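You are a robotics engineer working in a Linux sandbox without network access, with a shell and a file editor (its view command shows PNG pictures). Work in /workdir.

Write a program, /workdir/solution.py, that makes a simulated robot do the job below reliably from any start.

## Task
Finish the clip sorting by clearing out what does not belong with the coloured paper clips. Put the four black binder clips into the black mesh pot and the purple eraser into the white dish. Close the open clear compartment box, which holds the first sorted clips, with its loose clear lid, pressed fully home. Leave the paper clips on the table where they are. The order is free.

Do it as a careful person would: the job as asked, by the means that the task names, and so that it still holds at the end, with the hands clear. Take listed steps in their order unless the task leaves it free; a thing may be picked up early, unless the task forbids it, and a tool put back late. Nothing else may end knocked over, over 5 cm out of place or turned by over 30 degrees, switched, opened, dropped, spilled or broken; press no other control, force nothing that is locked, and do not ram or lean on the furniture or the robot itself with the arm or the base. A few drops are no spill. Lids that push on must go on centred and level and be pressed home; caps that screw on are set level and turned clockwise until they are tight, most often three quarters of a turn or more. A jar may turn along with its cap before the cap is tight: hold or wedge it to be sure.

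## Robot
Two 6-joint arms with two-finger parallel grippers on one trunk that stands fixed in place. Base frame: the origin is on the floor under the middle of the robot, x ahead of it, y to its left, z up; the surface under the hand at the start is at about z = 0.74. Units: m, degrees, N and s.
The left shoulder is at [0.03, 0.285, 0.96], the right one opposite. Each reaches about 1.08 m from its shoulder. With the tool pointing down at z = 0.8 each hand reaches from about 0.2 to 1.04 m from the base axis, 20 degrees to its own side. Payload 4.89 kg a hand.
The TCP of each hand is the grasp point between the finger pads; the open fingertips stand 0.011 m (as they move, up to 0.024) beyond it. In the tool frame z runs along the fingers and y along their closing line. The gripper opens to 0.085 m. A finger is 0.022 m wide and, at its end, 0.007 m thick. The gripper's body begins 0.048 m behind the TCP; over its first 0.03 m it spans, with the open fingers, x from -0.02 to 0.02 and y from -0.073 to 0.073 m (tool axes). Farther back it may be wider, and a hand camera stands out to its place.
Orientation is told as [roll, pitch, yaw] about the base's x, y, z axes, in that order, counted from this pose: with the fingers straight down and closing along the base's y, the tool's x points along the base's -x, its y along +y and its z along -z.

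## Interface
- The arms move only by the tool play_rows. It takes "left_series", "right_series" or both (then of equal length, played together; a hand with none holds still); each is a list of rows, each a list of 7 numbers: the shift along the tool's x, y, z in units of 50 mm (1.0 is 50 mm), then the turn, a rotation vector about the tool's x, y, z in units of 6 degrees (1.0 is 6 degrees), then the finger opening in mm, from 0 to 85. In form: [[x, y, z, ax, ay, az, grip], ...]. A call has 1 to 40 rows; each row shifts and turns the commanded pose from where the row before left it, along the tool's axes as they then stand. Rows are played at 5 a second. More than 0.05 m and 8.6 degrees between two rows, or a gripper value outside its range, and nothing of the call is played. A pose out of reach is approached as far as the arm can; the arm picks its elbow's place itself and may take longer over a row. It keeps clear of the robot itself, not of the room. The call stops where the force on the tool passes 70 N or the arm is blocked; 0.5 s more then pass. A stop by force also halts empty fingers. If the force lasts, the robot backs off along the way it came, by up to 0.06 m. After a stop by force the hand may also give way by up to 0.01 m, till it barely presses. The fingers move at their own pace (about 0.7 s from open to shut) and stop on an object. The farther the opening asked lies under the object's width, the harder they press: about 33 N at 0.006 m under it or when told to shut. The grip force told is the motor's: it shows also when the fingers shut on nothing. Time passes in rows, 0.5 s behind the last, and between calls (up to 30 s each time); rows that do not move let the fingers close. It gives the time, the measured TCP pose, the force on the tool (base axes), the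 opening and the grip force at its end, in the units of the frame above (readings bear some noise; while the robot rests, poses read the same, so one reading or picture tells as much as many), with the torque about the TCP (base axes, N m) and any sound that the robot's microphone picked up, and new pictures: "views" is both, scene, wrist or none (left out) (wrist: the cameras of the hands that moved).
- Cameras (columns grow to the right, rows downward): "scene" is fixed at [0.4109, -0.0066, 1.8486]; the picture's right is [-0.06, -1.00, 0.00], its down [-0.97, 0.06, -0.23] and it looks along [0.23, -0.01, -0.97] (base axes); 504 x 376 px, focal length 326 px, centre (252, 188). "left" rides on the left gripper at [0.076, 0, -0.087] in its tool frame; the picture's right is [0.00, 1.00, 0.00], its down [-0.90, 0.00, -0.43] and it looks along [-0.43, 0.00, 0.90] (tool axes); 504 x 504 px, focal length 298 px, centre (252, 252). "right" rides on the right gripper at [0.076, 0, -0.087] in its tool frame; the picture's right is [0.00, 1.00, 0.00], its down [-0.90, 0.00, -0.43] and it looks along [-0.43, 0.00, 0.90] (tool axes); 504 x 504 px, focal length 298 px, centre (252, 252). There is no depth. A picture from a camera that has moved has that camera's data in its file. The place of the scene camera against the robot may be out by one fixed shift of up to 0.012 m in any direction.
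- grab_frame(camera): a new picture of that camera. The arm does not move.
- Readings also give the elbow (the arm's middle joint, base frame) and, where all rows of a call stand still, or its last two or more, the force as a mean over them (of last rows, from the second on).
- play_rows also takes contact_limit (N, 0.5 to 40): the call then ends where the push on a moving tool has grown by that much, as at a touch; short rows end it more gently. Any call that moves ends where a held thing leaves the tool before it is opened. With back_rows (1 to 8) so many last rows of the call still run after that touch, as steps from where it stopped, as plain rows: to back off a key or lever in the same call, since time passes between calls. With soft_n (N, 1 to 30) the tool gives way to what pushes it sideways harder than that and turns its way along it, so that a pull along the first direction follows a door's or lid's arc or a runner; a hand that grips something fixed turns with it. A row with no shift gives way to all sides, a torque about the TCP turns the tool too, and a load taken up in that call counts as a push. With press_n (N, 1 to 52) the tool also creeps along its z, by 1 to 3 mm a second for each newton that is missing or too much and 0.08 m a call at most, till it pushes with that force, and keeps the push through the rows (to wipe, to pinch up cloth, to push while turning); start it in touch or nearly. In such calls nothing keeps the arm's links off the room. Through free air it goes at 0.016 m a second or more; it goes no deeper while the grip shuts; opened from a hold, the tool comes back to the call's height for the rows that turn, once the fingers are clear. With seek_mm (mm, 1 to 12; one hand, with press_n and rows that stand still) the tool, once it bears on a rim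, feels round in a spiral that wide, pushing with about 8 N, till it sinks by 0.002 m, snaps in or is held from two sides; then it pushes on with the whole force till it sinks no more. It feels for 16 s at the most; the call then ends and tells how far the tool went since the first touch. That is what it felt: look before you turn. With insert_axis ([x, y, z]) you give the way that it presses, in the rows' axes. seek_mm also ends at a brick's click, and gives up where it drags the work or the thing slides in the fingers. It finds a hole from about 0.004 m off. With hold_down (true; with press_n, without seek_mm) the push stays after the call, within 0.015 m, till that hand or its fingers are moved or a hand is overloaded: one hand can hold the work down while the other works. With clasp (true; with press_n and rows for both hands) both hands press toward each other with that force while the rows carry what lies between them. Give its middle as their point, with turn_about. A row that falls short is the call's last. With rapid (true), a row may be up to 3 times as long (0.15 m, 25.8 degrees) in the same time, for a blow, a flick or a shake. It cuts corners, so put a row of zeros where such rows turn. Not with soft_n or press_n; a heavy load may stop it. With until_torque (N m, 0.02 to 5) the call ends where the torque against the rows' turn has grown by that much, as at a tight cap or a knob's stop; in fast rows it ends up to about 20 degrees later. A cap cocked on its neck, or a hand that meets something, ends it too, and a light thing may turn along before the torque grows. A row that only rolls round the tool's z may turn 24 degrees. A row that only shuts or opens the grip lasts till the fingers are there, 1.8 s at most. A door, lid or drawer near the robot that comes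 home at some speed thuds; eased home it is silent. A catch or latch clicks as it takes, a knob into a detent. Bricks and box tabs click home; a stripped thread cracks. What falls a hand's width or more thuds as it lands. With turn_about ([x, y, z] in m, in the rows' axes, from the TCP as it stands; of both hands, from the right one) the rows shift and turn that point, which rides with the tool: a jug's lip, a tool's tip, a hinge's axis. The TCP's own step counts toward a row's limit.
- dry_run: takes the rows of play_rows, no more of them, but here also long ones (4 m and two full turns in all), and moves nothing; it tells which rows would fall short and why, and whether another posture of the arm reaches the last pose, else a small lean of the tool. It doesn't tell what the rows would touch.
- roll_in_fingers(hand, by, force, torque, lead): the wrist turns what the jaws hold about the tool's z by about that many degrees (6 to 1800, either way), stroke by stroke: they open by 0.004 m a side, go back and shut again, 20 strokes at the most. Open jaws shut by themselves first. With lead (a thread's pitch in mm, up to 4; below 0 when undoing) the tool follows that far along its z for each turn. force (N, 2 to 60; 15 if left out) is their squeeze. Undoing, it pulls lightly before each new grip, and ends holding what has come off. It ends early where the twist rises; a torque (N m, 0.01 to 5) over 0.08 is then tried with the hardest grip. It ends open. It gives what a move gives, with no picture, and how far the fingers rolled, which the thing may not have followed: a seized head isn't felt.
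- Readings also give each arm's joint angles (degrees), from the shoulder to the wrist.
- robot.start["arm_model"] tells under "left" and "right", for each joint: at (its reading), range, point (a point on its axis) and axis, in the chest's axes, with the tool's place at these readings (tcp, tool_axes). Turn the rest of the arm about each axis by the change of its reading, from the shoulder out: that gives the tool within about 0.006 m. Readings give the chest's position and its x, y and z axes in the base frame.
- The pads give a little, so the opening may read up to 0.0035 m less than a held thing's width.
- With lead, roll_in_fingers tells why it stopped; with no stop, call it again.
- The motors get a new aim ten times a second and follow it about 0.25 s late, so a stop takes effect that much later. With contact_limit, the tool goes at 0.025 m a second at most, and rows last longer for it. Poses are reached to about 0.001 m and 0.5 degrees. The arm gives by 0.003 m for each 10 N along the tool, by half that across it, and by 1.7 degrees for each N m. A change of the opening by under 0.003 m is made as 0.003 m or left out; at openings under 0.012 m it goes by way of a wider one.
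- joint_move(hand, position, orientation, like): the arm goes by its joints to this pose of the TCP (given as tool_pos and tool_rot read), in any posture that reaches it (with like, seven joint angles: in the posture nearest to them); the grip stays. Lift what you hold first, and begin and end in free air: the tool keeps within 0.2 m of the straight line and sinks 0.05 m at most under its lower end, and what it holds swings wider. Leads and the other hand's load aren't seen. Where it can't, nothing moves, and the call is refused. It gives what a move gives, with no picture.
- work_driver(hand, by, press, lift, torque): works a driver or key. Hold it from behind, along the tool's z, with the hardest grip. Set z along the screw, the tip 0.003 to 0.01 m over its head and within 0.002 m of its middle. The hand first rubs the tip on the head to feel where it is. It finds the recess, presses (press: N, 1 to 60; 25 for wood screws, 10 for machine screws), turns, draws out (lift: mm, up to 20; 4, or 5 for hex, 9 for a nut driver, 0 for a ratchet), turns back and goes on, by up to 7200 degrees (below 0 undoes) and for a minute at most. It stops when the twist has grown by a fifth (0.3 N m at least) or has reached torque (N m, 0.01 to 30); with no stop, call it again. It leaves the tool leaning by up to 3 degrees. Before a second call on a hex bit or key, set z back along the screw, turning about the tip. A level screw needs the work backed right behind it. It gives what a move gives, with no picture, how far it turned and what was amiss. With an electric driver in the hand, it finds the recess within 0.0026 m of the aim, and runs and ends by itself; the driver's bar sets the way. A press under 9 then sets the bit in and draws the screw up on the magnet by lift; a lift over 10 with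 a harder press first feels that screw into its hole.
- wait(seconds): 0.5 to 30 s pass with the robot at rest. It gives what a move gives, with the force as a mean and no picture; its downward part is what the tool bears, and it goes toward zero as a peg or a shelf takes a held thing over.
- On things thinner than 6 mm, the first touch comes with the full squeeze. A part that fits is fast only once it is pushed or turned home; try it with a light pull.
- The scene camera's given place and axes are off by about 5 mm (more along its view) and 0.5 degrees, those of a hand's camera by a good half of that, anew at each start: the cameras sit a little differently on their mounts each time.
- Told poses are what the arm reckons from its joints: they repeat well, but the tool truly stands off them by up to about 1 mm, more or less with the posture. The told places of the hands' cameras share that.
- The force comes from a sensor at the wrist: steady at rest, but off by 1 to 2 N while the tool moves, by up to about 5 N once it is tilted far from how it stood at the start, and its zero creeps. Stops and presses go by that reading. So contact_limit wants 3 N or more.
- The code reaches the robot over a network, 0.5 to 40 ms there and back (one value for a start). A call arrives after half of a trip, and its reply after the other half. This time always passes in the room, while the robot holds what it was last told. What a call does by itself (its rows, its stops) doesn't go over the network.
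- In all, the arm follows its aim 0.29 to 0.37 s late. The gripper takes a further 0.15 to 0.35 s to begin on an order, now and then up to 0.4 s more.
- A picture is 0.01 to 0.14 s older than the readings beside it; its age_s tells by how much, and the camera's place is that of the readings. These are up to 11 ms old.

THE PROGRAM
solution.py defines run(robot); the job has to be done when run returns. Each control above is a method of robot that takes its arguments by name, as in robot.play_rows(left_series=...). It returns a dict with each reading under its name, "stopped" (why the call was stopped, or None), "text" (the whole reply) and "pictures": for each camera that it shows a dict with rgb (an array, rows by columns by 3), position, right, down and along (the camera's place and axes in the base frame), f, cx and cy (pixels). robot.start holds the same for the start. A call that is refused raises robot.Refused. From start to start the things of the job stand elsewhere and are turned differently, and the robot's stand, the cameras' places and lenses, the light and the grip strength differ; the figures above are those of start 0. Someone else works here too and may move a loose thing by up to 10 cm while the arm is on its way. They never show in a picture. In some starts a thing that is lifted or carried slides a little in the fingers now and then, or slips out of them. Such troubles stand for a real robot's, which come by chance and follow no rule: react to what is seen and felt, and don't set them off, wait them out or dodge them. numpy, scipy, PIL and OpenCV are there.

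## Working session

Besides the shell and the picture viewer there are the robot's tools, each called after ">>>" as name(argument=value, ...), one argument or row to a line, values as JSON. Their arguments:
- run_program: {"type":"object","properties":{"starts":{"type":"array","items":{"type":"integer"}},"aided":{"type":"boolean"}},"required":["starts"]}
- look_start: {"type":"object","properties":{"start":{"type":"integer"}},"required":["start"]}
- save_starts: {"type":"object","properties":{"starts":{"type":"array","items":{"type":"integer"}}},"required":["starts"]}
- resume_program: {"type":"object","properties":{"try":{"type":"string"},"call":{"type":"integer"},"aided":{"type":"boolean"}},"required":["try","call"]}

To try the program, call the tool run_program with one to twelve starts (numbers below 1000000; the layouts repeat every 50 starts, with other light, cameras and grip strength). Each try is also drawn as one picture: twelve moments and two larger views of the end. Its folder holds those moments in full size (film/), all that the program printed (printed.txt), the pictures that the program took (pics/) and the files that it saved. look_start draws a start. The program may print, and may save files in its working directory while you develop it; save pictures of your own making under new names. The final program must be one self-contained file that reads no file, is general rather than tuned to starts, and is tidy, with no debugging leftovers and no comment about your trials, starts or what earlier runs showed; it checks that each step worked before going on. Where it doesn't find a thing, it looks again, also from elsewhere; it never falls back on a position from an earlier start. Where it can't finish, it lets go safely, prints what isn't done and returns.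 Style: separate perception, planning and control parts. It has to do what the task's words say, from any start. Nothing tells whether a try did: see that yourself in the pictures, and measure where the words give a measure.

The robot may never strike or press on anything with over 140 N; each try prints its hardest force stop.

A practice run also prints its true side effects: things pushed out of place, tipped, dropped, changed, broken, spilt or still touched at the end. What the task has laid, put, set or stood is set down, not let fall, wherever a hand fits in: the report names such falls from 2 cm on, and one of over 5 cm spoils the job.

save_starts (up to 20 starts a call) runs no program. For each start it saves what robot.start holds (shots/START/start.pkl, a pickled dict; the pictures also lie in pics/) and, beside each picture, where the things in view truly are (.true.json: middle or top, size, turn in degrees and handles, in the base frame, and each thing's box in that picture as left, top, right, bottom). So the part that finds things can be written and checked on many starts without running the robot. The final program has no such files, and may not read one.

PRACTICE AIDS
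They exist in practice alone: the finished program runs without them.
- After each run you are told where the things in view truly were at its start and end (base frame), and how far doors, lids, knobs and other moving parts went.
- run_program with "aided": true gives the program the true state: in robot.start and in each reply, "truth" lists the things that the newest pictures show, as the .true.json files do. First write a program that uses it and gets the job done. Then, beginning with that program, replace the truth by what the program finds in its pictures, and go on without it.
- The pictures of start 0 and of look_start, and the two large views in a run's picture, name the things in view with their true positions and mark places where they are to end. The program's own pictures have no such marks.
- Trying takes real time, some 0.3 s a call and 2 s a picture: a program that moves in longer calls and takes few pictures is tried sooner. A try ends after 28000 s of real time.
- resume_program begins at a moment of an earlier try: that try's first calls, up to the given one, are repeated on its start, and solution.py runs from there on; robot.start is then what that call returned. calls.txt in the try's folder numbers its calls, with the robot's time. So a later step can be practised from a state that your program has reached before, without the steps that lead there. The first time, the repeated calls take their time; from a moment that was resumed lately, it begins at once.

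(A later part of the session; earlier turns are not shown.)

```bash
cd /workdir; sed -n 1,300p src/d_plan.py
```

```text
# ====================================================================== planning

ROLL_LIMIT, LEAST_BEND, MOST_BEND = np.radians([171, 9, 155])
LOW_CLUTTER = 0.03              # height left free for things that are not tracked
LINK_MARGIN = 0.015             # more room for the arm's links than for the hand, since their touch is not felt
LOAD_MARGIN = 0.004             # how far off a held thing may be from where it is seen
RELAY_COST = 3.0                # what a second grasp is worth, against crowded or stretched poses
SLIDE_COST = 4.0                # the same for drawing a thing out of a tight place first
SLIDE = 0.07                    # how far it is drawn
GRASP_SLACK = 0.016             # how much wider than a thing the fingers come down
LEAST_CONTACT = 30              # square millimetres of each pad that have to bear on a thing
POT_DIP = 0.024                 # how far the fingertips fit into the pot
POT_BERTH = 0.2                 # a low hand keeps this far from the pot, which someone may have moved
HOVER = 0.045                   # height of the last look before a grasp or a release
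RIM = TABLE + POT_HEIGHT
OVER_RIM = RIM + 0.035          # the lowest the hand passes over the pot
ABOVE_ALL = RIM + 0.06          # from here it can go sideways whatever has happened
TRAVEL_HEIGHTS = (0, 0.1, 0.15, 0.19, 0.24, 0.34)
ALL_YAWS = np.radians(np.arange(0, 360, 7.5))


class Arm:
    """Closed-form kinematics of one arm with its elbow up, measured from the robot's own model."""

    def __init__(self, model, chest):
        point, axis = np.array(model["point"]) + chest, np.array(model["axis"])
        normal, hinge = axis[1], axis[5]
        centre = point[5] + hinge * (hinge @ (point[6] - point[5]))
        self.base = np.array([*point[0, :2], point[1, 2]])
        self.side = np.sign(self.base[1])
        self.upper = np.linalg.norm(np.cross(point[3] - point[1], normal))
        self.fore = np.linalg.norm(np.cross(point[4] - point[3], normal))
        self.offset = normal @ (centre - point[0])
        self.wrist = abs(hinge @ (centre - point[4]))
        self.tool = np.linalg.norm(model["tcp"] + chest - centre)

    def _wrist_axes(self, pos, axis):
        centre = pos - self.tool * axis
        x, y = (centre - self.base)[:, :2].T
        heading = np.arctan2(y, x) - np.arcsin(np.clip(self.offset / np.hypot(x, y), -1, 1))
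        normal = yawed(heading)[:, :, 1]
        return centre, normal, unit(np.cross(axis, normal))

    def roll(self, pos, rot):
        """Angle of the last joint."""
        hinge = self._wrist_axes(pos, rot[:, :, 2])[2]
        return np.arctan2((hinge * rot[:, :, 1]).sum(1), -(hinge * rot[:, :, 0]).sum(1))

    def rotation(self, pos, axis, roll):
        """The tool's axes, given its pointing direction and the angle of the last joint."""
        hinge = self._wrist_axes(pos, axis)[2]
        x = -np.cos(roll)[:, None] * hinge - np.sin(roll)[:, None] * np.cross(axis, hinge)
        return np.stack([x, np.cross(axis, x), axis], axis=2)

    def links(self, pos, rot):
        """The elbow's bend (0 where out of reach) and balls that cover forearm and wrist."""
        centre, normal, hinge = self._wrist_axes(pos, rot[:, :, 2])
        inner = centre - self.wrist * hinge
        outer = inner - self.offset * normal
        span = np.linalg.norm(outer - self.base, axis=1, keepdims=True)
        line = (outer - self.base) / span
        cosine = (span[:, 0] ** 2 - self.upper ** 2 - self.fore ** 2) / (2 * self.upper * self.fore)
        along = (span ** 2 + self.upper ** 2 - self.fore ** 2) / (2 * span)
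        rise = np.sqrt(np.maximum(self.upper ** 2 - along ** 2, 0))
        elbow = self.base + along * line + rise * np.cross(line, normal)
        forearm = [elbow + share * (outer - elbow) for share in (0.25, 0.5, 0.75)]
        balls = np.stack(forearm + [outer + 0.01 * self.side * normal, inner, centre], axis=1)
        return np.arccos(np.clip(cosine, -1, 1)), np.dstack([balls, np.full(balls.shape[:2], 0.05)])


@dataclass
class Space:
    """What is known of the room: the map of the table and the things on it."""
    table: TableMap
    things: list

    def without(self, *things):
        return Space(self.table, [thing for thing in self.things if thing not in things])

    def all(self, shape):
        return [thing for thing in self.things if thing.shape is shape]

    def one(self, shape):
        return next(iter(self.all(shape)), None)

    def gap(self, balls):
        """Least distance from each set of balls to the things."""
        posts = np.array([post for thing in self.things for post in thing.posts()])
        if not len(posts):
            return np.ones(len(balls))
        aside = np.linalg.norm(balls[..., None, :2] - posts[:, :2], axis=-1) - posts[:, 2]
        above = balls[..., None, 2] - posts[:, 3]
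        return (box_distance(aside, above) - balls[..., None, 3]).min((-1, -2))

    def bare_under(self, points):
        """Distance from the spot under each point to anything on the table, or to its edge."""
        spots = np.column_stack([points[:, :2], np.tile([TABLE, 0], (len(points), 1))])
        return np.minimum(self.table.bare_around(points), self.gap(spots[:, None]))


def carried(balls, pos, rot):
    """Balls given in the tool frame, at each of the poses."""
    centres = np.einsum("nij,kj->nki", rot, balls[:, :3]) + pos[:, None]
    return np.dstack([centres, np.broadcast_to(balls[:, 3], centres.shape[:2])])


def shortfall(value, wanted, scale):
    return (np.maximum(wanted - value, 0) / scale) ** 2


def pose_cost(arm, space, pos, rot, fingers, finger_room=0.005):
    """How unwelcome each tool pose is: infinite where the arm cannot take it or would hit something.

    fingers are the balls that cover the fingers and their load; they want finger_room around them.
    """
    cost = np.full(len(pos), np.inf)
    bend, links = arm.links(pos, rot)
    some = (bend > LEAST_BEND) & (bend < MOST_BEND) & (abs(arm.roll(pos, rot)) < ROLL_LIMIT)
    if some.any():
        opening = 2 * (fingers[0, 1] - fingers[0, 3])
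        rest = np.concatenate([carried(hand_balls(opening), pos[some], rot[some]), links[some]], axis=1)
        finger_gap, rest_gap = space.gap(carried(fingers, pos[some], rot[some])), space.gap(rest)
        height = (rest[..., 2] - rest[..., 3]).min(1) - TABLE
        margins = np.repeat([0, LINK_MARGIN], [rest.shape[1] - links.shape[1], links.shape[1]])
        room = (space.table.room_around(rest[..., :3]) - rest[..., 3] - margins).min(1)
        total = (shortfall(bend[some], np.radians(30), np.radians(15))
                 + shortfall(finger_gap, finger_room, 0.6 * finger_room) + shortfall(rest_gap, 0.025, 0.01)
                 + shortfall(height, LOW_CLUTTER, 0.006)
                 + shortfall(room, 0.045, 0.018) + shortfall(room, 0.015, 0.006))
        cost[some] = np.where((finger_gap > -0.002) & (rest_gap > 0.004) & (height > 0.015), total, np.inf)
    return cost


def stay_cost(arm, space, pos, rot, opening, hover=HOVER):
    """The cost of coming down to each pose from the look above it."""
    return np.maximum(*(pose_cost(arm, space, pos + rise * UP, rot, finger_balls(opening)) for rise in (0, hover)))


def reach_cost(arm, space, pos, rot, opening):
    """The same for an empty hand, which looks with its fingers wide open."""
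    look = pose_cost(arm, space, pos + HOVER * UP, rot, finger_balls(FULL_OPENING))
    return np.maximum(stay_cost(arm, space, pos, rot, opening), look)


def upright(yaw):
    """The tool pointing down; at yaw 0 the camera is on the robot's side."""
    return yawed(yaw) @ np.diag([-1.0, 1.0, -1.0])


def leaning(yaws, leans, tips=(0.0,)):
    """Tool axes for all mixes of yaw, lean about the closing line, and tipping of that line."""
    yaw, lean, tip = np.array(list(product(yaws, leans, tips))).T
    return upright(yaw) @ turn(np.outer(tip, [1, 0, 0])) @ turn(np.outer(lean, [0, 1, 0])), lean, tip


@dataclass
class Grasp:
    arm: Arm
    pose: Pose
    width: float
    cost: float
    load: Thing                 # the thing, with its pose in the tool frame

    @property
    def opening(self):
        return min(self.width + GRASP_SLACK, FULL_OPENING)

    @property
    def load_balls(self):
        return np.column_stack([self.load.points, np.zeros(len(self.load.points))])


def lid_grasps(arm, space, lid):
    """All ways to take the lid by its long sides, square to it, with the fingertips just above its lower edge."""
    found = []
    for off_centre, yaw in product((0, -0.02, 0.02), (0, np.pi)):
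        hold = Pose(np.array([off_centre, 0, tip_reach(LID_WIDTH) + 0.001]), upright(yaw))
        pose = lid.pose @ hold
        cost = reach_cost(arm, space, pose.pos[None], pose.rot[None], LID_WIDTH + GRASP_SLACK)[0]
        found.append(Grasp(arm, pose, LID_WIDTH, cost + 100 * abs(off_centre), Thing(LID, hold.inverse())))
    return found


def pad_contact(thing, grip, pos, rot):
    """At each tool pose, the area in square millimetres with which the worse placed pad bears on a thing."""
    faces, areas = thing.shape.body.equations, []
    for side in (-grip.width / 2, grip.width / 2):
        pad = cuboid(np.arange(-10, 11) / 1000, [side], tip_reach(grip.width) - np.arange(0.5, 20) / 1000)
        points = thing.pose.inverse().apply(np.einsum("nij,kj->nki", rot, pad) + pos[:, None])
        areas.append(((points * np.equal(grip.axis, 0)) @ faces[:, :3].T < -faces[:, 3]).all(2).sum(1))
    return np.minimum(*areas)


def grasps(arm, space, thing):
    """All ways for an arm to pinch a small thing, with the fingertips just clear of what it lies on."""
    floor, top = thing.points[:, 2].min(), thing.points[:, 2].max()
    pad = cuboid(np.linspace(-0.01, 0.01, 9), [0], np.linspace(-0.03, 0, 16))
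    found = []
    for grip in thing.shape.grips:
        point, axis = thing.pose.apply(grip.point), thing.pose.rot @ grip.axis
        if abs(axis[2]) > 0.3:
            continue
        yaw = np.arctan2(-axis[0], axis[1])
        rot, lean, tip = leaning([yaw, yaw + np.pi], np.radians(np.arange(-45, 46, 5)), np.radians([-10, 0, 10]))
        balls = carried(finger_balls(grip.width), np.zeros((len(rot), 3)), rot)
        height = max(floor + 0.003, point[2] - 0.008) - (balls[..., 2] - balls[..., 3]).min(1)
        pads = np.einsum("nij,kj->nki", rot, pad + [0, 0, tip_reach(grip.width)])
        touching = 1e-6 + (pads[..., 2] + height[:, None] < min(top, 2 * point[2] - floor))
        patch = (pads * touching[..., None]).sum(1) / touching.sum(1)[:, None]
        pos = np.column_stack([point[:2] - patch[:, :2], height])
        opening = min(grip.width + GRASP_SLACK, FULL_OPENING)
        contact = pad_contact(thing, grip, pos, rot)
        cost = (reach_cost(arm, space, pos, rot, opening) + grip.cost + shortfall(contact, 2 * LEAST_CONTACT, 15)
                + (lean / np.radians(30)) ** 2 + (tip * grip.width / 0.003) ** 2)
        for i in np.flatnonzero(np.isfinite(cost) & (contact > LEAST_CONTACT)):
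            pose = Pose(pos[i], rot[i])
            found.append(Grasp(arm, pose, grip.width, cost[i], Thing(thing.shape, pose.inverse() @ thing.pose)))
    return found


def cheapest(pos, rot, cost):
    best = np.argmin(cost)
    return Pose(pos[best], rot[best]), cost[best]


def into_pot(space, grasp, rots=None):
    """The tool upright with the load in the pot's mouth, as deep as the fingers fit, and its cost."""
    outline = np.vstack([grasp.load_balls + [0, 0, 0, LOAD_MARGIN], finger_balls(grasp.width + 0.005)])
    shifts = cuboid(np.arange(-0.03, 0.03, 0.001), np.arange(-0.015, 0.015, 0.001), [0])
    spread = (np.linalg.norm(outline[:, :2] - shifts[:, None, :2], axis=2) + outline[:, 3]).max(1)
    rot = upright(ALL_YAWS) if rots is None else rots
    height = POT_HEIGHT - POT_DIP + tip_reach(grasp.width)
    pos = space.one(POT).pose.pos + height * UP - rot @ shifts[spread.argmin()]
    cost = stay_cost(grasp.arm, space.without(*space.things), pos, rot, grasp.width, hover=0.06)
    return cheapest(pos, rot, cost + shortfall(POT_INNER_RADIUS - spread.min(), 0.002, 0.002)
                    + roll_change(grasp, pos, rot))


def roll_change(grasp, pos, rot):
    """A slight preference for turning the wrist little on the way."""
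    before = grasp.arm.roll(grasp.pose.pos[None], grasp.pose.rot[None])
    return 0.05 * abs(grasp.arm.roll(pos, rot) - before)


def set_down(grasp, rot, xy, floor):
    """Tool places that put the middle of the load over xy with its lowest point on the floor."""
    points = np.einsum("nij,kj->nki", rot, grasp.load.points)
    middle = (points.min(1) + points.max(1)) / 2
    return np.column_stack([xy - middle[:, :2], floor - points[..., 2].min(1)])


def over_dish(dish, balls):
    """How far each set of balls has to rise to be clear of the dish."""
    out, radius = np.linalg.norm(balls[..., :2] - dish.xy, axis=2), balls[..., 3]
    rise = TABLE + np.interp(out + radius / 2, *DISH_PROFILE) + radius - balls[..., 2]
    return np.where(out - radius < DISH_RADIUS + 0.003, rise, -np.inf).max(1)


def into_dish(space, grasp, rots=None):
    """The tool's pose with the load about level and just short of resting in the dish, and its cost."""
    dish = space.one(DISH)
    rot = leaning(ALL_YAWS, np.radians(np.arange(-60, 21, 5)))[0] if rots is None else rots
    slope = np.arcsin(abs((rot @ grasp.load.pose.rot)[:, 2, 0]).clip(0, 1))
    level = slope <= max(np.radians(25), slope.min())
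    rot, slope = rot[level], slope[level]
    pos = set_down(grasp, rot, dish.xy, TABLE)
    pos += np.outer(over_dish(dish, carried(grasp.load_balls, pos, rot)), UP)
    hand = np.vstack([finger_balls(grasp.width + 0.006), hand_balls(grasp.width + 0.006)])
    fall = (over_dish(dish, carried(hand, pos, rot)) + 0.002).clip(0)
    pos += np.outer(fall, UP)
    return cheapest(pos, rot, stay_cost(grasp.arm, space.without(dish), pos, rot, grasp.width) + (fall / 0.007) ** 2
                    + (slope / np.radians(12)) ** 2 + roll_change(grasp, pos, rot))


def onto_box(space, grasp, rots=None):
    """The tool's pose with the lid home on the box, turned as little as need be, and its cost."""
    box = space.one(BOX)
    homes = [box.pose @ Pose(LID_HOME * UP, yawed(yaw)) @ grasp.load.pose.inverse() for yaw in (0, np.pi)]
    pos, rot = np.array([home.pos for home in homes]), np.array([home.rot for home in homes])
    before = grasp.pose.rot if rots is None else rots[0]
    turning = [2 * angle_between(before, home.rot) for home in homes]
    return cheapest(pos, rot, stay_cost(grasp.arm, space.without(box), pos, rot, grasp.opening) + turning)


def at_corner(home, corner, dip, outward, height):
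    """The lid off its home: one corner (a pair of signs) dipped by a share, shifted toward it, and raised."""
    pivot = np.array([*(corner * [BOX_LENGTH / 2, BOX_WIDTH / 2]), LID_DEPTH])
    rot = turn(dip * np.radians([-5.5 * corner[1], 3 * corner[0], 0]))
    return home @ Pose(pivot - rot @ pivot + [*(outward * corner), height], rot)


def onto_table(space, grasp, spot):
    """The tool's pose with the load lying at a spot, and its cost. Small things are best left pointing ahead."""
    rot = yawed(ALL_YAWS) @ grasp.load.shape.settled(grasp.pose @ grasp.load.pose).rot @ grasp.load.pose.rot.T
    pos = set_down(grasp, rot, spot, TABLE)
    across = abs((rot @ grasp.load.pose.rot)[:, 1, 0]) * (grasp.load.shape is not LID)
    return cheapest(pos, rot, stay_cost(grasp.arm, space, pos, rot, grasp.opening) + roll_change(grasp, pos, rot)
                    + 0.5 * across)
```

```bash
cd /workdir; cat src/e_control.py; cat dev/trace.py; ls runs | tail -30
```

```text
# ======================================================================= control

ROW_TIME, ROW_SHIFT, ROW_TURN, MOST_ROWS = 0.2, 0.05, np.radians(6), 40
FREE_SPEED, CARRY_SPEED, NEAR_SPEED = 0.22, 0.14, 0.06
TURN_SPEED = np.radians(38)


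class Setback(Exception):
    """A step did not work out; the job has to look again and try anew."""


class Hand:
    """One arm with its gripper and its camera."""

    def __init__(self, robot, name):
        self.robot, self.name = robot, name
        self.arm = Arm(robot.start["arm_model"][name], np.array(robot.start["chest position"]))
        self.reading = robot.start
        self.aim = self.pose                # the commanded pose, from which rows go on
        self.opening = FULL_OPENING         # as asked
        self.grasp = None                   # while it holds something
        self.mount_error = np.zeros(6)
        self.snapped = False                # whether a snap was heard while it pressed on something

    def read(self, quantity):
        return np.array(self.reading[f"{self.name}_{quantity}"], float)

    @property
    def pose(self):
        rot = Rotation.from_euler("xyz", self.read("tool_rot"), degrees=True).as_matrix()
        return Pose(self.read("tool_pos"), rot @ upright(0.0))

    @property
    def width(self):
        return float(self.read("gripper_width"))

    @property
    def load(self):
        """The held thing where it is now."""
        return Thing(self.grasp.load.shape, self.pose @ self.grasp.load.pose)

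    @property
    def lost_load(self):
        """Whether the fingers have closed past the width of what they held."""
        return self.grasp is not None and self.width < self.grasp.width - 0.005

    def miss(self, goal):
        return np.linalg.norm(self.pose.pos - goal.pos) + 0.05 * angle_between(self.pose.rot, goal.rot)

    def _call(self, control, **arguments):
        try:
            return control(**arguments)
        except self.robot.Refused as refusal:
            raise Setback(f"the robot refused a call: {refusal}") from refusal

    def look(self):
        picture = self._call(self.robot.grab_frame, camera=self.name)["pictures"][self.name]
        return View(picture, self.pose, self.width).corrected(self.mount_error)

    def _play(self, steps, **options):
        """Plays steps given in the tool's own frame, and tells whether they all ran."""
        rows = [[*(step.pos / ROW_SHIFT).tolist(), *(Rotation.from_matrix(step.rot).as_rotvec() / ROW_TURN).tolist(),
                 1000 * float(self.opening)] for step in steps]
        for first in range(0, len(rows), MOST_ROWS):
            series = {f"{self.name}_series": rows[first:first + MOST_ROWS]}
            self.reading = self._call(self.robot.play_rows, **series, **options)
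            self.aim = reduce(Pose.__matmul__, steps[first:first + MOST_ROWS], self.aim)
            if self.reading["stopped"] or "press_n" in options or self.miss(self.aim) > 0.003:
                self.aim = self.pose
            if options:
                self.snapped |= bool(re.search(r"^heard.*snap", self.reading["text"], re.MULTILINE))
            if self.lost_load:
                raise Setback(f"the {self.grasp.load.shape.name} slipped from the fingers")
            if self.reading["stopped"]:
                return False
        return True

    def _steps(self, goals, speed):
        poses = [self.aim]
        for goal in goals:
            poses += timed(self.arm, poses[-1], goal, speed * ROW_TIME, TURN_SPEED * ROW_TIME)
        return [before.inverse() @ after for before, after in zip(poses, poses[1:])]

    def move(self, *goals, speed=NEAR_SPEED, tolerance=0.002):
        """Goes through the poses and makes sure that it has come to the last."""
        for _ in range(3):
            if not self._play(self._steps(goals, speed)):
                raise Setback(f"the {self.name} arm was stopped: {self.reading['stopped']}")
            if not tolerance < self.miss(goals[-1]) < 0.03:
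                break
            self.aim, goals, speed = self.pose, goals[-1:], NEAR_SPEED
        if self.miss(goals[-1]) > tolerance + 0.004:
            raise Setback(f"the {self.name} arm fell short of its pose")

    def rise(self, height, speed=NEAR_SPEED):
        self.move(self.pose.raised(height), speed=speed, tolerance=0.006)

    def feel(self, goal, force=4.0, speed=0.025):
        """Creeps toward a pose, and tells whether it touched something on the way."""
        return not self._play(self._steps([goal], speed), contact_limit=force)

    def press(self, force):
        """Pushes along the fingers."""
        self._play([STILL] * 6, press_n=force)

    def set_opening(self, opening):
        self.opening = np.clip(opening, 0, FULL_OPENING)
        self._play([STILL] * 2)

    def close_on(self, grasp):
        """Shuts the fingers, and tells whether they stopped at the width of the thing."""
        self.set_opening(grasp.width - 0.009)
        if abs(self.width - grasp.width) < 0.0035:
            self.grasp = grasp
        return self.grasp is not None

    def let_go(self, spread):
        self.grasp = None
        self.set_opening(self.width + spread)




# ---- development trace (not part of the final program)
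import time as _time, pickle as _pickle, warnings as _w
_w.filterwarnings('ignore','Gimbal')
_log=open('log.txt','w') if False else None
def _L(*a):
    global _log
    if _log is None: _log=open('log.txt','w')
    print(*a,file=_log,flush=True)
def _P(p): return f"{p.pos.round(4).tolist()} {Rotation.from_matrix(p.rot).as_euler('ZYX',degrees=True).round(1).tolist()}"
def _T(t): return 'None' if t is None else f"{t.shape.name} {t.score:.2f} {_P(t.pose)}"
class _Spy:
    def __init__(s,robot): s.r=robot;s.start=robot.start;s.Refused=robot.Refused;s.n=0
    def play_rows(s,**k):
        r=s.r.play_rows(**k);s.n+=1;n='left' if 'left_series' in k else 'right'
        ex=[l for l in r['text'].split('\n') if 'heard' in l]
        _L(f"  #{s.n} t{r['time_s']} {n[0]} rows{len(k[n+'_series'])} { {a:b for a,b in k.items() if 'series' not in a} or ''} {r[n+'_tool_pos']} {r[n+'_tool_rot']} w{r[n+'_gripper_width']} F{r[n+'_contact_force']} M{r[n+'_moment']} {(r['stopped'] or '')[:90]} {ex or ''}")
        return r
    def grab_frame(s,**k):
        r=s.r.grab_frame(**k);s.n+=1;_L(f"  #{s.n} pic {k['camera']}")
        for t in r.get('truth',[]):
            if t['name'] in('binder clip','eraser','box lid','compartment box','pen pot','weighing dish') and _near(t,r['pictures'][k['camera']]): _L('      truth',t['name'],t['centre'],t.get('yaw'),t.get('tilt'))
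        return r
def _near(t,p): return np.linalg.norm(np.array(t['centre'])-p['position'])<0.24
def _wrap(name,show):
    f=globals()[name]
    def g(*a,**k):
        t=_time.process_time();r=f(*a,**k);_L(name,show(r,*a),'%.1fs'%(_time.process_time()-t));return r
    globals()[name]=g
_wrap('mount_error',lambda r,*a:r.round(4).tolist())
_wrap('find_again',lambda r,t,*a:_T(r)+(' moved %s'%((r.pose.pos-t.pose.pos)*1000).round(1) if r else ''))
_wrap('find_in_hand',lambda r,l,v:_T(Thing(r.shape,v.tool@r.pose,r.score))+' slid %s %s'%(((r.pose.pos-l.pose.pos)*1000).round(1),np.degrees(Rotation.from_matrix(r.pose.rot@l.pose.rot.T).as_rotvec()).round(1)))
_wrap('plan_pick',lambda r,arms,sp,t,*a:_T(t)+' -> '+('None' if r.grasp is None else f"side {r.grasp.arm.side} w{r.grasp.width} c{r.grasp.cost:.1f}/{r.cost:.1f} axis{r.grasp.pose.rot[:,2].round(2)} relay {r.relay_spot} slide {r.slide}"))
_wrap('lid_on_box',lambda r,*a:_T(r))
_wrap('eraser_lies_in',lambda r,*a:r)
_wrap('search',lambda r,sh,*a:sh.name+' '+str([(t.xy.round(2).tolist(),round(float(t.score),2)) for t in r]))
_wrap('plan_path',lambda r,*a:[p.pos.round(2).tolist() for p in r])
_ts=Job.take_stock
def _ts2(s,v):
    t=_time.process_time();_ts(s,v);_L('STOCK %.0fs'%(_time.process_time()-t),*['\n    '+_T(t) for t in s.space.things],'\n    alike',[(t.xy.round(2).tolist(),round(float(t.score),2)) for t in s.lookalikes],'in dish',s.eraser_in_dish,'out',s.clips_out)
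    _pickle.dump((s.space.table.room.astype(np.float16),s.space.table.bare.astype(np.float16)),open(f'map{s.surveys}.pkl','wb'))
    if s.surveys==1:_pickle.dump((s.space.table.room.astype(np.float16),s.space.table.bare,[h.mount_error for h in s.hands]),open('map.pkl','wb'))
Job.take_stock=_ts2
_rec=Job.recover
def _rec2(s,h):
    import sys
    if h is s.hands[0]: _L('SETBACK',sys.exc_info()[1])
    _rec(s,h)
Job.recover=_rec2
_run=run
def run(robot): _run(_Spy(robot))
056_start305
056_start342
056_start352
056_start355
056_start370
056_start376
056_start377
056_start378
056_start392
056_start395
057_start305
057_start342
057_start376
057_start395
058_start400
058_start401
058_start402
058_start403
058_start404
058_start405
058_start406
058_start407
058_start408
058_start409
059_start400
059_start401
059_start403
059_start406
059_start407
059_start409
```

```bash
cd /workdir; grep -n "SETBACK" runs/059_*/log.txt; grep -n -B32 "does not go into" runs/059_start409/log.txt | cut -c1-230
```

```text
runs/059_start400/log.txt:220:SETBACK the eraser slipped from the fingers
runs/059_start403/log.txt:181:SETBACK the fingers missed the binder clip
runs/059_start407/log.txt:207:SETBACK the fingers missed the binder clip
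runs/059_start409/log.txt:175:SETBACK the binder clip does not go into the pot's mouth
143-find_again pot 0.74 [0.5532, -0.1791, 0.74] [0.0, 0.0, 0.0] moved [-4.4 -1.7  0. ] 0.1s
144-  #91 t210.4 r rows1  [0.5589, -0.1887, 0.8828] [0.2, 0.1, 120.1] w0.032 F[0.2, 0.8, -0.3] M[-0.1, 0.03, -0.01]  
145-  #92 t213.8 r rows14 {'contact_limit': 3} [0.5593, -0.1887, 0.8369] [0.2, 0.1, 120.1] w0.032 F[0.0, 0.9, 0.2] M[-0.11, -0.03, 0.01]  
146-  #93 pic right
147-find_in_hand binder clip 0.56 [0.5595, -0.1892, 0.8178] [120.1, 6.8, 0.2] slid [0.1 0.3 0.1] [ 0.  -0.5  0.3] 0.1s
148-search pot [] 0.1s
149-find_again None 0.1s
150-  #94 t216.0 r rows6  [0.5591, -0.1888, 0.8819] [0.2, 0.1, 120.1] w0.032 F[0.0, 1.0, -1.2] M[-0.11, 0.0, -0.02]  
151-plan_path [[0.56, -0.19, 0.88]] 0.3s
152-  #95 t217.1 r rows1  [0.559, -0.189, 0.8833] [0.2, 0.1, 120.1] w0.032 F[-0.7, 0.7, -0.9] M[-0.1, -0.09, -0.02]  
153-  #96 pic right
154-find_in_hand binder clip 0.62 [0.5592, -0.189, 0.8643] [120.1, 7.5, 0.2] slid [-0.4 -0.2 -0.1] [-0.   0.7 -0.1] 0.1s
155-find_again pot 0.84 [0.5539, -0.1787, 0.74] [0.0, 0.0, 0.0] moved [0.7 0.5 0. ] 0.0s
156-  #97 t218.1 r rows1  [0.5599, -0.1896, 0.8833] [0.2, 0.1, 120.1] w0.032 F[-0.4, 1.0, -0.7] M[-0.13, -0.07, -0.01]  
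157-  #98 t221.6 r rows14 {'contact_limit': 3} [0.5601, -0.1894, 0.8372] [0.2, 0.1, 120.1] w0.032 F[-0.3, 1.1, -0.7] M[-0.16, -0.05, -0.01]  
158-  #99 pic right
159-find_in_hand binder clip 0.56 [0.5604, -0.19, 0.8182] [119.9, 6.8, 0.2] slid [ 0.6  0.1 -0.1] [-0.  -0.7  0.2] 0.1s
160-search pot [] 0.1s
161-find_again None 0.1s
162-  #100 t223.7 r rows6  [0.56, -0.1894, 0.8832] [0.2, 0.1, 120.1] w0.032 F[0.6, 0.7, -0.6] M[-0.11, 0.08, -0.01]  
163-plan_path [[0.56, -0.19, 0.88]] 0.2s
164-  #101 t224.8 r rows1  [0.56, -0.1881, 0.8831] [0.2, 0.1, 120.1] w0.032 F[0.2, 1.0, -0.5] M[-0.13, 0.03, 0.0]  
165-  #102 pic right
166-find_in_hand binder clip 0.63 [0.5602, -0.1877, 0.8639] [119.9, 7.5, 0.2] slid [-0.9 -0.4  0.3] [0.  0.7 0. ] 0.1s
167-find_again pot 0.83 [0.5542, -0.1784, 0.74] [0.0, 0.0, 0.0] moved [0.3 0.3 0. ] 0.0s
168-  #103 t225.8 r rows1  [0.5608, -0.1885, 0.8832] [0.2, 0.1, 120.1] w0.032 F[0.3, 0.9, -0.6] M[-0.13, 0.03, 0.0]  
169-  #104 t229.3 r rows14 {'contact_limit': 3} [0.5605, -0.189, 0.8371] [0.2, 0.1, 120.1] w0.032 F[0.0, 0.9, -0.3] M[-0.1, 0.0, 0.0]  
170-  #105 pic right
171-find_in_hand binder clip 0.56 [0.5608, -0.1894, 0.8176] [119.8, 6.7, 0.2] slid [0.7 0.3 0.2] [ 0.  -0.7  0. ] 0.1s
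172-search pot [] 0.1s
173-find_again None 0.1s
174-  #106 t231.4 r rows6  [0.5602, -0.189, 0.883] [0.2, 0.1, 120.1] w0.032 F[0.4, 0.7, -0.6] M[-0.1, 0.05, -0.01]  
175:SETBACK the binder clip does not go into the pot's mouth
```

```bash
cd /workdir; cat src/b_models.py; cat src/c2_fit.py
```

```text
# ======================================================================== models

TABLE = 0.74
UP = np.array([0.0, 0.0, 1.0])
FULL_OPENING = 0.085


def unit(v):
    return v / np.linalg.norm(v, axis=-1, keepdims=True)


def turn(rotvec):
    return Rotation.from_rotvec(rotvec).as_matrix()


def yawed(angle):
    return turn(np.multiply.outer(angle, UP))


def angle_between(a, b):
    return Rotation.from_matrix(a.T @ b).magnitude()


def box_distance(aside, above):
    """Signed distance to an upright solid, from how far a point is beside it and above it."""
    return np.hypot(aside.clip(0), above.clip(0)) + np.maximum(aside, above).clip(None, 0)


@dataclass
class Pose:
    """A place and the axes there, as the columns of rot."""
    pos: np.ndarray
    rot: np.ndarray

    def apply(self, points):
        return np.asarray(points) @ self.rot.T + self.pos

    def __matmul__(self, other):
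        return Pose(self.apply(other.pos), self.rot @ other.rot)

    def inverse(self):
        return Pose(-self.rot.T @ self.pos, self.rot.T)

    def shifted(self, shift):
        return Pose(self.pos + shift, self.rot)

    def raised(self, height):
        return self.shifted(height * UP)


STILL = Pose(np.zeros(3), np.eye(3))


def cuboid(xs, ys, zs):
    return np.array(list(product(xs, ys, zs)))


def circle(radius, z, count=48, closed=False):
    a = np.arange(count + closed) * 2 * np.pi / count
    return np.column_stack([radius * np.cos(a), radius * np.sin(a), np.full(len(a), z)])


def rectangle(length, width, z):
    return cuboid([-length / 2, length / 2], [-width / 2, width / 2], [z])[[0, 1, 3, 2, 0]]


def strokes(*polylines):
    """Start and end points of all the straight pieces of some lines."""
    return np.vstack([np.repeat(np.array(line, float), 2, axis=0)[1:-1] for line in polylines])


@dataclass
class Cue:
    """A part of a thing that shows in pictures: a convex solid by its corners, or thin lines as strokes."""
    evidence: str               # the View's map in which it stands out
    points: np.ndarray
    solid: bool = True
    weight: float = 1.0
    coarseness: float = 1.0     # widens the strip that is compared across its edges
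    sleeve: bool = False        # a solid of which only the faces around the x axis show

    def shown_to(self, eye):
        if not self.sleeve:
            return self.points
        facing = (np.sign(self.points) * (eye - self.points))[:, 1:].max(1)
        return self.points[facing >= min(0, np.median(facing))]


@dataclass
class Grip:
    """Where a thing can be pinched, in its own frame."""
    point: tuple
    axis: tuple
    width: float
    cost: float = 0.0


@dataclass(eq=False)
class Shape:
    """A kind of thing, in its own frame."""
    name: str
    points: np.ndarray          # corners that span it
    cues: list
    posts: list                 # (point, radius) of upright cylinders that cover it
    yaws: np.ndarray            # the turns on the table that are worth telling apart
    least_score: float = 0.6    # how well the cues must fit for the thing to count as seen
    rests: list = field(default_factory=lambda: [np.eye(3)])   # the ways it can lie, likeliest first
    grips: list = field(default_factory=list)
    body: ConvexHull = None     # the part that the fingers pinch
    uniform: bool = False       # its first cue fills its outline evenly
    downhill: tuple = (0, 0, 0)     # the way in which its top slopes down, if it does

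    def lying(self, xy, yaw, rest=0):
        rot = yawed(yaw) @ self.rests[rest]
        return Pose(np.array([*xy, TABLE - (self.points @ rot[2]).min()]), rot)

    def settled(self, pose):
        """The way of lying on the table that is nearest to a pose."""
        rest = np.argmax([abs(pose.rot[2] @ rest[2]) for rest in self.rests])
        ahead = pose.rot @ self.rests[rest][0]
        return self.lying(pose.pos[:2], np.arctan2(ahead[1], ahead[0]), rest)


POT_RADIUS, POT_INNER_RADIUS, POT_HEIGHT = 0.040, 0.037, 0.098
DISH_RADIUS, DISH_HEIGHT = 0.039, 0.025
DISH_PROFILE = ([0.021, DISH_RADIUS], [0.003, DISH_HEIGHT])     # radii and heights of its inner face
BOX_LENGTH, BOX_WIDTH, BOX_HEIGHT = 0.093, 0.055, 0.021
LID_LENGTH, LID_WIDTH, LID_HEIGHT = 0.097, 0.059, 0.006
LID_DEPTH = 0.0048              # of the hollow under its top
LID_HOME = 0.017                # height of the underside of a lid that is pressed home
CLIP_COUNT = 4

CLIP_BODY = np.vstack([cuboid([-0.009], [-0.016, 0.016], [-0.008, 0.008]),
                       cuboid([0.011], [-0.016, 0.016], [-0.003, 0.003])])
CLIP_HANDLES = strokes([(0.018, -0.0055, 0), (0.038, -0.006, 0), (0.041, -0.003, 0),
                        (0.041, 0.003, 0), (0.038, 0.006, 0), (0.018, 0.0055, 0)])
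CLIP = Shape(
    "binder clip", np.vstack([CLIP_BODY, cuboid([0.042], [-0.006, 0.006], [-0.001, 0.001])]),
    cues=[Cue("colourless", CLIP_BODY), Cue("black", CLIP_BODY, weight=0.5),
          Cue("wiry", CLIP_HANDLES, solid=False, weight=0.7)],
    posts=[((0, -0.006, 0), 0.013), ((0, 0.006, 0), 0.013), ((0.033, 0, 0), 0.009)],
    yaws=np.radians(np.arange(0, 360, 15)),
    rests=[turn([0, 0.14, 0]), turn([0, -np.pi / 2, 0]), turn([np.pi / 2, 0, 0])],
    grips=[Grip((0.002, 0, 0), (0, 1, 0), 0.032), Grip((-0.004, 0, 0), (0, 0, 1), 0.016)],
    body=ConvexHull(CLIP_BODY), uniform=True, downhill=(1, 0, 0))
ERASER_BODY = cuboid([-0.031, 0.031], [-0.011, 0.011], [-0.006, 0.006])
ERASER = Shape(
    "eraser", ERASER_BODY,
    cues=[Cue("purple", cuboid([-0.029, 0.006], [-0.0105, 0.0105], [-0.006, 0.006]), sleeve=True),
          Cue("purple_or_white", cuboid([-0.029, 0.031], [-0.0105, 0.0105], [-0.006, 0.006]))],
    posts=[((x, 0, 0), 0.014) for x in (-0.02, 0, 0.02)],
    yaws=CLIP.yaws,
    rests=[np.eye(3), turn([np.pi / 2, 0, 0])],
    grips=[Grip((0, 0, 0), (0, 1, 0), 0.022), Grip((0, 0, 0), (0, 0, 1), 0.012),
           Grip((-0.01, 0, 0), (0, 1, 0), 0.022, cost=0.4), Grip((0.01, 0, 0), (0, 1, 0), 0.022, cost=0.4),
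           Grip((0, 0, 0), (1, 0, 0), 0.062, cost=1.0)],
    body=ConvexHull(ERASER_BODY))
POT = Shape(
    "pot", np.vstack([circle(POT_RADIUS, 0, 12), circle(POT_RADIUS, POT_HEIGHT, 12)]),
    cues=[Cue("colourless", strokes(circle(0.039, POT_HEIGHT - 0.002, closed=True)), solid=False, coarseness=2.0),
          Cue("colourless", circle(0.041, 0.005), weight=0.5)],
    posts=[((0, 0, 0), POT_RADIUS)], yaws=np.zeros(1), least_score=0.5)
DISH = Shape(
    "dish", np.vstack([circle(0.022, 0, 12), circle(DISH_RADIUS, DISH_HEIGHT, 12)]),
    cues=[Cue("white", np.vstack([circle(0.021, 0), circle(0.04, DISH_HEIGHT - 0.0015)]))],
    posts=[((0, 0, 0), DISH_RADIUS)], yaws=np.zeros(1))
BOX = Shape(
    "box", np.vstack([rectangle(BOX_LENGTH, BOX_WIDTH, z)[:4] for z in (0, BOX_HEIGHT)]),
    cues=[Cue("light_lines", strokes(rectangle(0.0915, 0.0538, 0.02)), solid=False),
          Cue("light_lines", np.vstack([cuboid([-0.044, 0.044], [0], [0.02]),
                                        cuboid([-0.0153, 0.0153], [-0.025, 0.025], [0.02])]), solid=False),
          Cue("light_lines", strokes(rectangle(0.09, 0.052, 0.001)), solid=False, weight=0.5)],
    posts=[(point, 0.018) for point in cuboid([-0.032, 0, 0.032], [-0.013, 0.013], [0])]
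    + [(point, 0.008) for point in cuboid([-0.042, 0.042], [-0.023, 0.023], [0])],
    yaws=np.radians(np.arange(0, 180, 4)))
LID = Shape(
    "lid", np.vstack([rectangle(LID_LENGTH, LID_WIDTH, z)[:4] for z in (0, LID_HEIGHT)]),
    cues=[Cue("light_lines", strokes(rectangle(0.0948, 0.0572, z)), solid=False) for z in (0.005, 0.001)],
    posts=BOX.posts, yaws=BOX.yaws)


@dataclass(eq=False)
class Thing:
    shape: Shape
    pose: Pose
    score: float = 0.0

    @property
    def xy(self):
        return self.pose.pos[:2]

    @property
    def points(self):
        return self.pose.apply(self.shape.points)

    def distance(self, other):
        return np.linalg.norm(self.xy - other.xy)

    def offset(self, other):
        """How far any of its points is from the same point of the thing in another pose."""
        return np.linalg.norm(self.points - other.points, axis=1).max()

    def posts(self):
        """Rows of x, y, radius and top."""
        top = self.points[:, 2].max()
        return [[*self.pose.apply(point)[:2], radius, top] for point, radius in self.shape.posts]


def tip_reach(opening):
    """How far the fingertips stand beyond the TCP: they swing on links as they close."""
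    return np.sqrt(0.0575 ** 2 - (opening / 2 - 0.0056) ** 2) - 0.033


def hand_blocks(opening):
    """Corners of convex blocks that make up what the hand's camera sees of the hand."""
    half, tip = opening / 2, tip_reach(opening)
    pad = cuboid([-0.0115, 0.0115], [half, half + 0.0095], [tip - 0.04, tip + 0.0005])
    links = np.vstack([cuboid([-0.015, 0.015], [half + 0.005, half + 0.012], [tip - 0.036]),
                       cuboid([-0.015, 0.015], [half + 0.028], [tip - 0.045]),
                       cuboid([-0.02, 0.02], [0.006, 0.064 + half / 4], [-0.066])])
    palm = cuboid([0, 0.025], [-0.045, 0.045], [-0.075, -0.054])
    return [pad, pad * [1, -1, 1], links, links * [1, -1, 1], palm]


def finger_balls(opening):
    """Rows of x, y, z and radius that cover the fingers' ends, in the tool frame."""
    half, tip = opening / 2, tip_reach(opening)
    pads = [(x, half + 0.004, tip - back, 0.004) for x in (-0.007, 0.007) for back in (0.004, 0.018, 0.032)]
    one = np.array(pads + [(0, half + 0.007, tip - back, 0.007) for back in (0.012, 0.026)])
    return np.vstack([one, one * [1, -1, 1, 1]])


def tips_depth(rot, opening):
    """How far the lowest point of the fingers lies under the TCP."""
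    balls = finger_balls(opening)
    return (balls[:, 3] - balls[:, :3] @ rot[2]).max()


def hand_balls(opening):
    """Rows of x, y, z and radius that cover the rest of the hand and its camera."""
    half, tip = opening / 2, tip_reach(opening)
    knuckle, crank = np.array([half + 0.016, tip - 0.052]), np.array([0.05 + half / 5, -0.07])
    one = np.array([(0, *point, 0.015) for point in np.linspace(knuckle, crank, 3)])
    middle = [(0, 0, -0.07, 0.028), (0, 0, -0.1, 0.04), (0, 0, -0.14, 0.04), (0, 0, -0.19, 0.045),
              (0.078, 0, -0.102, 0.03), (0.055, 0, -0.13, 0.03)]
    return np.vstack([one, one * [1, -1, 1, 1], middle])




# Offsets across an edge or a thin line, and the weights of what is seen there.
EDGE_PROFILE = np.array([(-0.004, -0.002, -0.0007, 0.0007, 0.002, 0.004), (0.25, 0.35, 0.4, -0.4, -0.35, -0.25)])
LINE_PROFILE = np.array([(-0.0025, -0.0005, 0, 0.0005, 0.0025), (-0.4, 0.25, 0.5, 0.25, -0.4)])
STENCIL_REACH = 40                          # in cells


def probes(cue, pose, camera, count=64):
    """Pixels across the cue's edges or lines, and the weights that make a contrast of what they show."""
    uv = camera.project(pose.apply(cue.shown_to((camera.pose.pos - pose.pos) @ pose.rot)))
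    if cue.solid:
        starts = uv[cv2.convexHull(np.float32(uv), returnPoints=False)[:, 0]]
        steps = np.roll(starts, -1, axis=0) - starts
    else:
        starts, steps = uv[::2], uv[1::2] - uv[::2]
    lengths = np.hypot(*steps.T) + 1e-9
    ends = lengths.cumsum()
    travelled = (np.arange(count) + 0.5) * ends[-1] / count
    piece = np.searchsorted(ends, travelled)
    along = steps[piece] / lengths[piece, None]
    spots = starts[piece] + along * (travelled - ends[piece] + lengths[piece])[:, None]
    offsets, weights = EDGE_PROFILE if cue.solid else LINE_PROFILE
    offsets = offsets * cue.coarseness * max(camera.scale(pose.apply(cue.points[0])), 1000)
    return spots + offsets[:, None, None] * along[:, ::-1] * [1, -1], weights


def agreement(shape, pose, views, shifts=np.zeros((1, 3)), enough=0.3):
    """How much of the shape's cues shows with enough contrast, for each of some small shifts of the pose."""
    contrast = seen = np.zeros(len(shifts))
    for view, cue in product(views, shape.cues):
        uv, weights = probes(cue, pose, view.camera)
        middle = pose.apply(cue.points).mean(0)
        uv = uv + (view.camera.project(middle + shifts) - view.camera.project(middle))[:, None, None]
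        clear = sample(view.clear, uv).min(1)
        shown = np.tanh(weights @ sample(getattr(view, cue.evidence), uv) / enough)
        contrast = contrast + cue.weight * (clear * shown).mean(1)
        seen = seen + cue.weight * clear.mean(1)
    return contrast / np.maximum(seen, 0.6 * sum(cue.weight for cue in shape.cues))


def refine(shape, pose, views, freedoms, stiffness=0.0, evaluations=150):
    """The best pose nearby. Each freedom is a typical shift and turn about the thing's origin."""
    def moved(amounts):
        step = amounts @ freedoms
        return Pose(pose.pos + step[:3], turn(step[3:]) @ pose.rot)

    def misfit(amounts):
        return stiffness * amounts @ amounts - agreement(shape, moved(amounts), views, enough=1.0)[0]

    simplex = np.vstack([np.zeros(len(freedoms)), np.eye(len(freedoms))])
    result = optimize.minimize(misfit, simplex[0], method="Nelder-Mead",
                               options=dict(initial_simplex=simplex, maxfev=evaluations, xatol=0.03, fatol=1e-3))
    return Thing(shape, moved(result.x), agreement(shape, moved(result.x), views)[0])


def sliding(shape, step):
    """The freedoms of a thing that lies on the table."""
    freedoms = np.diag([step, step, 0, 0, 0, step / np.linalg.norm(shape.points[:, :2], axis=1).max()])
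    return freedoms[[0, 1, 5] if len(shape.yaws) > 1 else [0, 1]]


def vetted(thing, views):
    """Caps the score of an evenly filled shape by how much its inside stands out from its surroundings."""
    if thing.shape.uniform and views:
        cue, inside, around = thing.shape.cues[0], [], []
        for view in views:
            outline, scale = np.uint8(view.silhouette(thing.pose.apply(cue.points))), view.camera.scale(thing.pose.pos)
            ring = cv2.dilate(outline, disc(0.009 * scale)) - cv2.dilate(outline, disc(0.003 * scale))
            inside += list(getattr(view, cue.evidence)[view.clear * cv2.erode(outline, disc(0.0015 * scale)) > 0])
            around += list(getattr(view, cue.evidence)[view.clear * ring > 0])
        thing.score = min(thing.score, np.mean(inside or 0) - np.mean(around or 0) + 0.05)
    return thing


def showing(views, shape, pose, count=3):
    """The views that show most of a thing at a pose, and largest."""
    shares = np.array([sample(view.clear, view.camera.project(pose.apply(shape.points))).mean() for view in views])
    worth = shares ** 3 * [view.camera.scale(pose.pos) for view in views]
    return [views[i] for i in np.argsort(-worth)[:count] if shares[i] > 0.2 and worth[i] > 0.3 * worth.max()]


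def corroborated(thing, views):
    """Scores a fit by the three views that show it best, each of which may be out by a little."""
    if len(views) > 1 and thing.score > 0.35:
        shifts = cuboid(*[np.linspace(-0.002, 0.002, 9)] * 2, [0])
        scores = [0.4] * 3
        for view in showing(views, thing.shape, thing.pose, 6):
            fit = Thing(thing.shape, thing.pose, agreement(thing.shape, thing.pose, [view], shifts).max())
            scores.append(vetted(fit, [view]).score)
        thing.score = np.mean(sorted(scores)[-3:])
    return thing


def stencil(cue, pose):
    """What a cue looks like from straight above, as a filter for maps of the table."""
    far_above = Pose(100 * UP, np.array([[0.0, 1, 0], [1, 0, 0], [0, 0, -1]]))
    uv, weights = probes(cue, pose, Camera(far_above, 100 / CELL, np.full(2, STENCIL_REACH)), 256)
    uv = (uv + uv.mean(0)) / 2
    kernel = np.zeros((2 * STENCIL_REACH + 1,) * 2, np.float32)
    np.add.at(kernel, tuple(np.int32(uv.round()).T[::-1]), cue.weight * weights / 256)
    return blur(kernel, 0.7)


def likely_spots(shape, views, window, count):
    """The places in a window of the table where the shape's plan fits best, each with its turns, best first."""
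    points, maps = MAP_POINTS[window], []
    for cue in shape.cues:
        heights = shape.lying((0, 0), 0).apply(cue.points)[:, 2]
        level = points + UP * (0.3 * heights.min() + 0.7 * heights.max() - TABLE)
        seen = sum(view.from_above(view.clear, level) for view in views)
        maps.append(sum(view.from_above(view.clear * getattr(view, cue.evidence), level) for view in views)
                    / np.maximum(seen, 1))
    stencils = np.array([[stencil(cue, shape.lying((0, 0), yaw)) for cue in shape.cues] for yaw in shape.yaws])
    correlate = partial(cv2.filter2D, ddepth=-1, borderType=cv2.BORDER_CONSTANT)
    best = reduce(np.maximum, (sum(correlate(image, kernel=kernel) for image, kernel in zip(maps, kernels))
                               for kernels in stencils))
    peaks = np.argwhere((best == cv2.dilate(best, disc(8))) & (best > 0.02))
    peaks = peaks[np.argsort(-best[tuple(peaks.T)])[:count]]
    padded, size = np.pad(maps, [(0, 0), (STENCIL_REACH,) * 2, (STENCIL_REACH,) * 2]), stencils.shape[-1]
    fits = [(stencils * padded[:, i:i + size, j:j + size]).sum((1, 2, 3)) for i, j in peaks]
    return [(points[i, j, :2], shape.yaws[np.argsort(-fit)]) for (i, j), fit in zip(peaks, fits)]


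def best_at(shape, xy, yaws, views, rest=0):
    """The best fit of a shape about a spot."""
    views = showing(views, shape, shape.lying(xy, yaws[0]))
    shifts = cuboid(*[np.linspace(-0.009, 0.009, 13)] * 2, [0])
    rough = []
    for yaw in yaws:
        pose = shape.lying(xy, yaw, rest)
        scores = agreement(shape, pose, views, shifts)
        rough.append(Thing(shape, pose.shifted(shifts[scores.argmax()]), scores.max()))
    rough.sort(key=lambda thing: -thing.score)
    if rough[0].score < 0.5 * shape.least_score:
        return rough[0]
    return max((vetted(refine(shape, thing.pose, views, sliding(shape, 0.001)), views) for thing in rough[:2]),
               key=lambda thing: thing.score)


def best_rest(shape, xy, yaws, views):
    """The best fit about a spot; the rarer ways of lying are tried where the usual one fits only in part."""
    best = best_at(shape, xy, yaws, views)
    if 0.6 * shape.least_score < best.score < 0.85:
        others = [best_at(shape, best.xy, yaws, views, rest) for rest in range(1, len(shape.rests))]
        best = max([best, *others], key=lambda thing: thing.score + 0.05 * (thing is best))
    return best


def search(shape, views, count, near=None, reach=0.14):
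    """Things of a shape in the views, best first: anywhere, or about a place."""
    window = np.s_[:, :]
    if near is not None:
        first, last = np.int32((near - MAP_CORNER + [[-reach - 0.05], [reach + 0.05]]) / CELL).clip(0)
        window = np.s_[first[0]:last[0], first[1]:last[1]]
    found = [corroborated(best_rest(shape, xy, yaws if shape.grips else yaws[:6], views), views)
             for xy, yaws in likely_spots(shape, views, window, count)]
    distinct = []
    for thing in sorted(found, key=lambda thing: -thing.score):
        if thing.score > shape.least_score and all(thing.distance(other) > 0.02 for other in distinct):
            distinct.append(thing)
    return distinct


def propped_lids(yaw):
    """Places and axes, in the box's frame, of a lid that slopes from its rim to the table or lies on top of it.

    On top, the side that overhangs sinks until the hollow of the lid meets the rim.
    """
    x, y, _ = cuboid(np.arange(-0.099, 0.1, 0.003), np.arange(-0.081, 0.082, 0.003), [0]).T
    beyond = np.column_stack([abs(x) - BOX_LENGTH / 2, abs(y) - BOX_WIDTH / 2])
    out = beyond.max(1).clip(0)
    downhill = np.eye(3)[np.where(out > 0, beyond.argmax(1), 1)] * np.sign(np.column_stack([x, y, 0 * x]))
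    reach = abs(downhill @ yawed(yaw)) @ [LID_LENGTH / 2, LID_WIDTH / 2, 0]
    sunk = LID_DEPTH / (BOX_WIDTH - abs(y).clip(0, 0.02)) * ramp(abs(y), 0.001, 0.005)
    slope = np.where(out > 0, np.arctan2(BOX_HEIGHT - 0.001, out + reach), sunk)
    pos = np.column_stack([x, y, BOX_HEIGHT - 0.0015 - out * np.tan(slope)])
    rot = turn(slope[:, None] * np.cross(UP, downhill)) @ yawed(yaw)
    return pos[out <= reach], rot[out <= reach]


def lid_on_box(box, views):
    """The best fit of a lid that has fallen onto the box."""
    near = showing(views, BOX, box.pose, 6)
    lines = [np.tanh(3 * blur(view.clear * view.light_lines, 0.001 * view.camera.scale(box.pose.pos))) for view in near]
    corners = rectangle(0.095, 0.057, LID_HEIGHT / 2)
    outline = np.linspace(corners[:-1], corners[1:], 8, endpoint=False).reshape(-1, 3)
    rough = []
    for pos, rot in map(propped_lids, LID.yaws):
        points = box.pose.apply(outline @ rot.transpose(0, 2, 1) + pos[:, None])
        scores = sum((view.from_above(image, points).mean(1) for view, image in zip(near, lines)), np.zeros(len(pos)))
        rough += [Thing(LID, box.pose @ Pose(pos[i], rot[i]), scores[i]) for i in np.argsort(-scores)[:60]]
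    rough.sort(key=lambda lid: -lid.score)
    fits = []
    while rough and len(fits) < 8:
        fits.append(refine(LID, rough[0].pose, near, np.diag([0.0015] * 3 + [0.05, 0.03, 0.03]), 0.005, 400))
        rough = [lid for lid in rough if lid.offset(rough[0]) > 0.008]
    return corroborated(max(fits, key=lambda fit: fit.score), views)


def find_again(thing, views, others):
    """A known thing where it was, or else where it has been moved to; None if the views do not show it."""
    shape = thing.shape
    views = [view.without(*others) for view in views]
    there = showing(views, shape, thing.pose)
    stayed = max((vetted(refine(shape, thing.pose.shifted(shift), there, sliding(shape, 0.001)), there)
                  for shift in best_shifts(thing, there, np.eye(3)[:2])), key=lambda fit: fit.score)
    if stayed.score > 0.8:
        return stayed
    moved = [fit for fit in search(shape, views, 4, near=thing.xy) if fit.score > stayed.score + 0.08]
    if moved:
        return moved[0]
    return stayed if stayed.score > shape.least_score - 0.08 else None


def best_shifts(thing, views, axes, reach=0.008):
    """No shift, and the one along the given axes that makes a thing fit best."""
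    steps = np.linspace(-reach, reach, 17)
    shifts = np.array(list(product(steps, repeat=len(axes)))) @ axes
    return [np.zeros(3), shifts[agreement(thing.shape, thing.pose, views, shifts).argmax()]]


def eraser_lies_in(dish, views):
    """Whether the eraser's sleeve shows in the dish, with nothing of it to speak of beyond the rim."""
    offsets = cuboid(*[np.arange(-0.06, 0.06, 0.001)] * 2, [0])
    points = dish.pose.pos + 0.029 * UP + offsets
    inside = np.linalg.norm(offsets, axis=1) < DISH_RADIUS
    for view in showing(views, DISH, dish.pose):
        purple = view.from_above(view.clear * view.purple, points) > 0.5
        if purple[inside].sum() > max(200, 3 * purple[~inside].sum()):
            return True
    return False


def find_in_hand(load, view):
    """How a held thing sits in the fingers now: it can slide along the pads and turn between them."""
    x, y, z = view.tool.rot.T
    held = Thing(load.shape, view.tool @ load.pose)
    none = np.zeros(3)
    freedoms = np.array([[*(0.002 * x), *none], [*(0.001 * y), *none], [*(0.0007 * z), *none],
                         [*none, *(0.02 * y)], [*none, *(0.01 * z)]])
    fits = [refine(held.shape, held.pose.shifted(shift), [view], freedoms, stiffness=0.002, evaluations=250)
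            for shift in best_shifts(held, [view], x[None], reach=0.012)]
    best = max(fits, key=lambda fit: fit.score)
    return Thing(load.shape, view.tool.inverse() @ best.pose, best.score)
```

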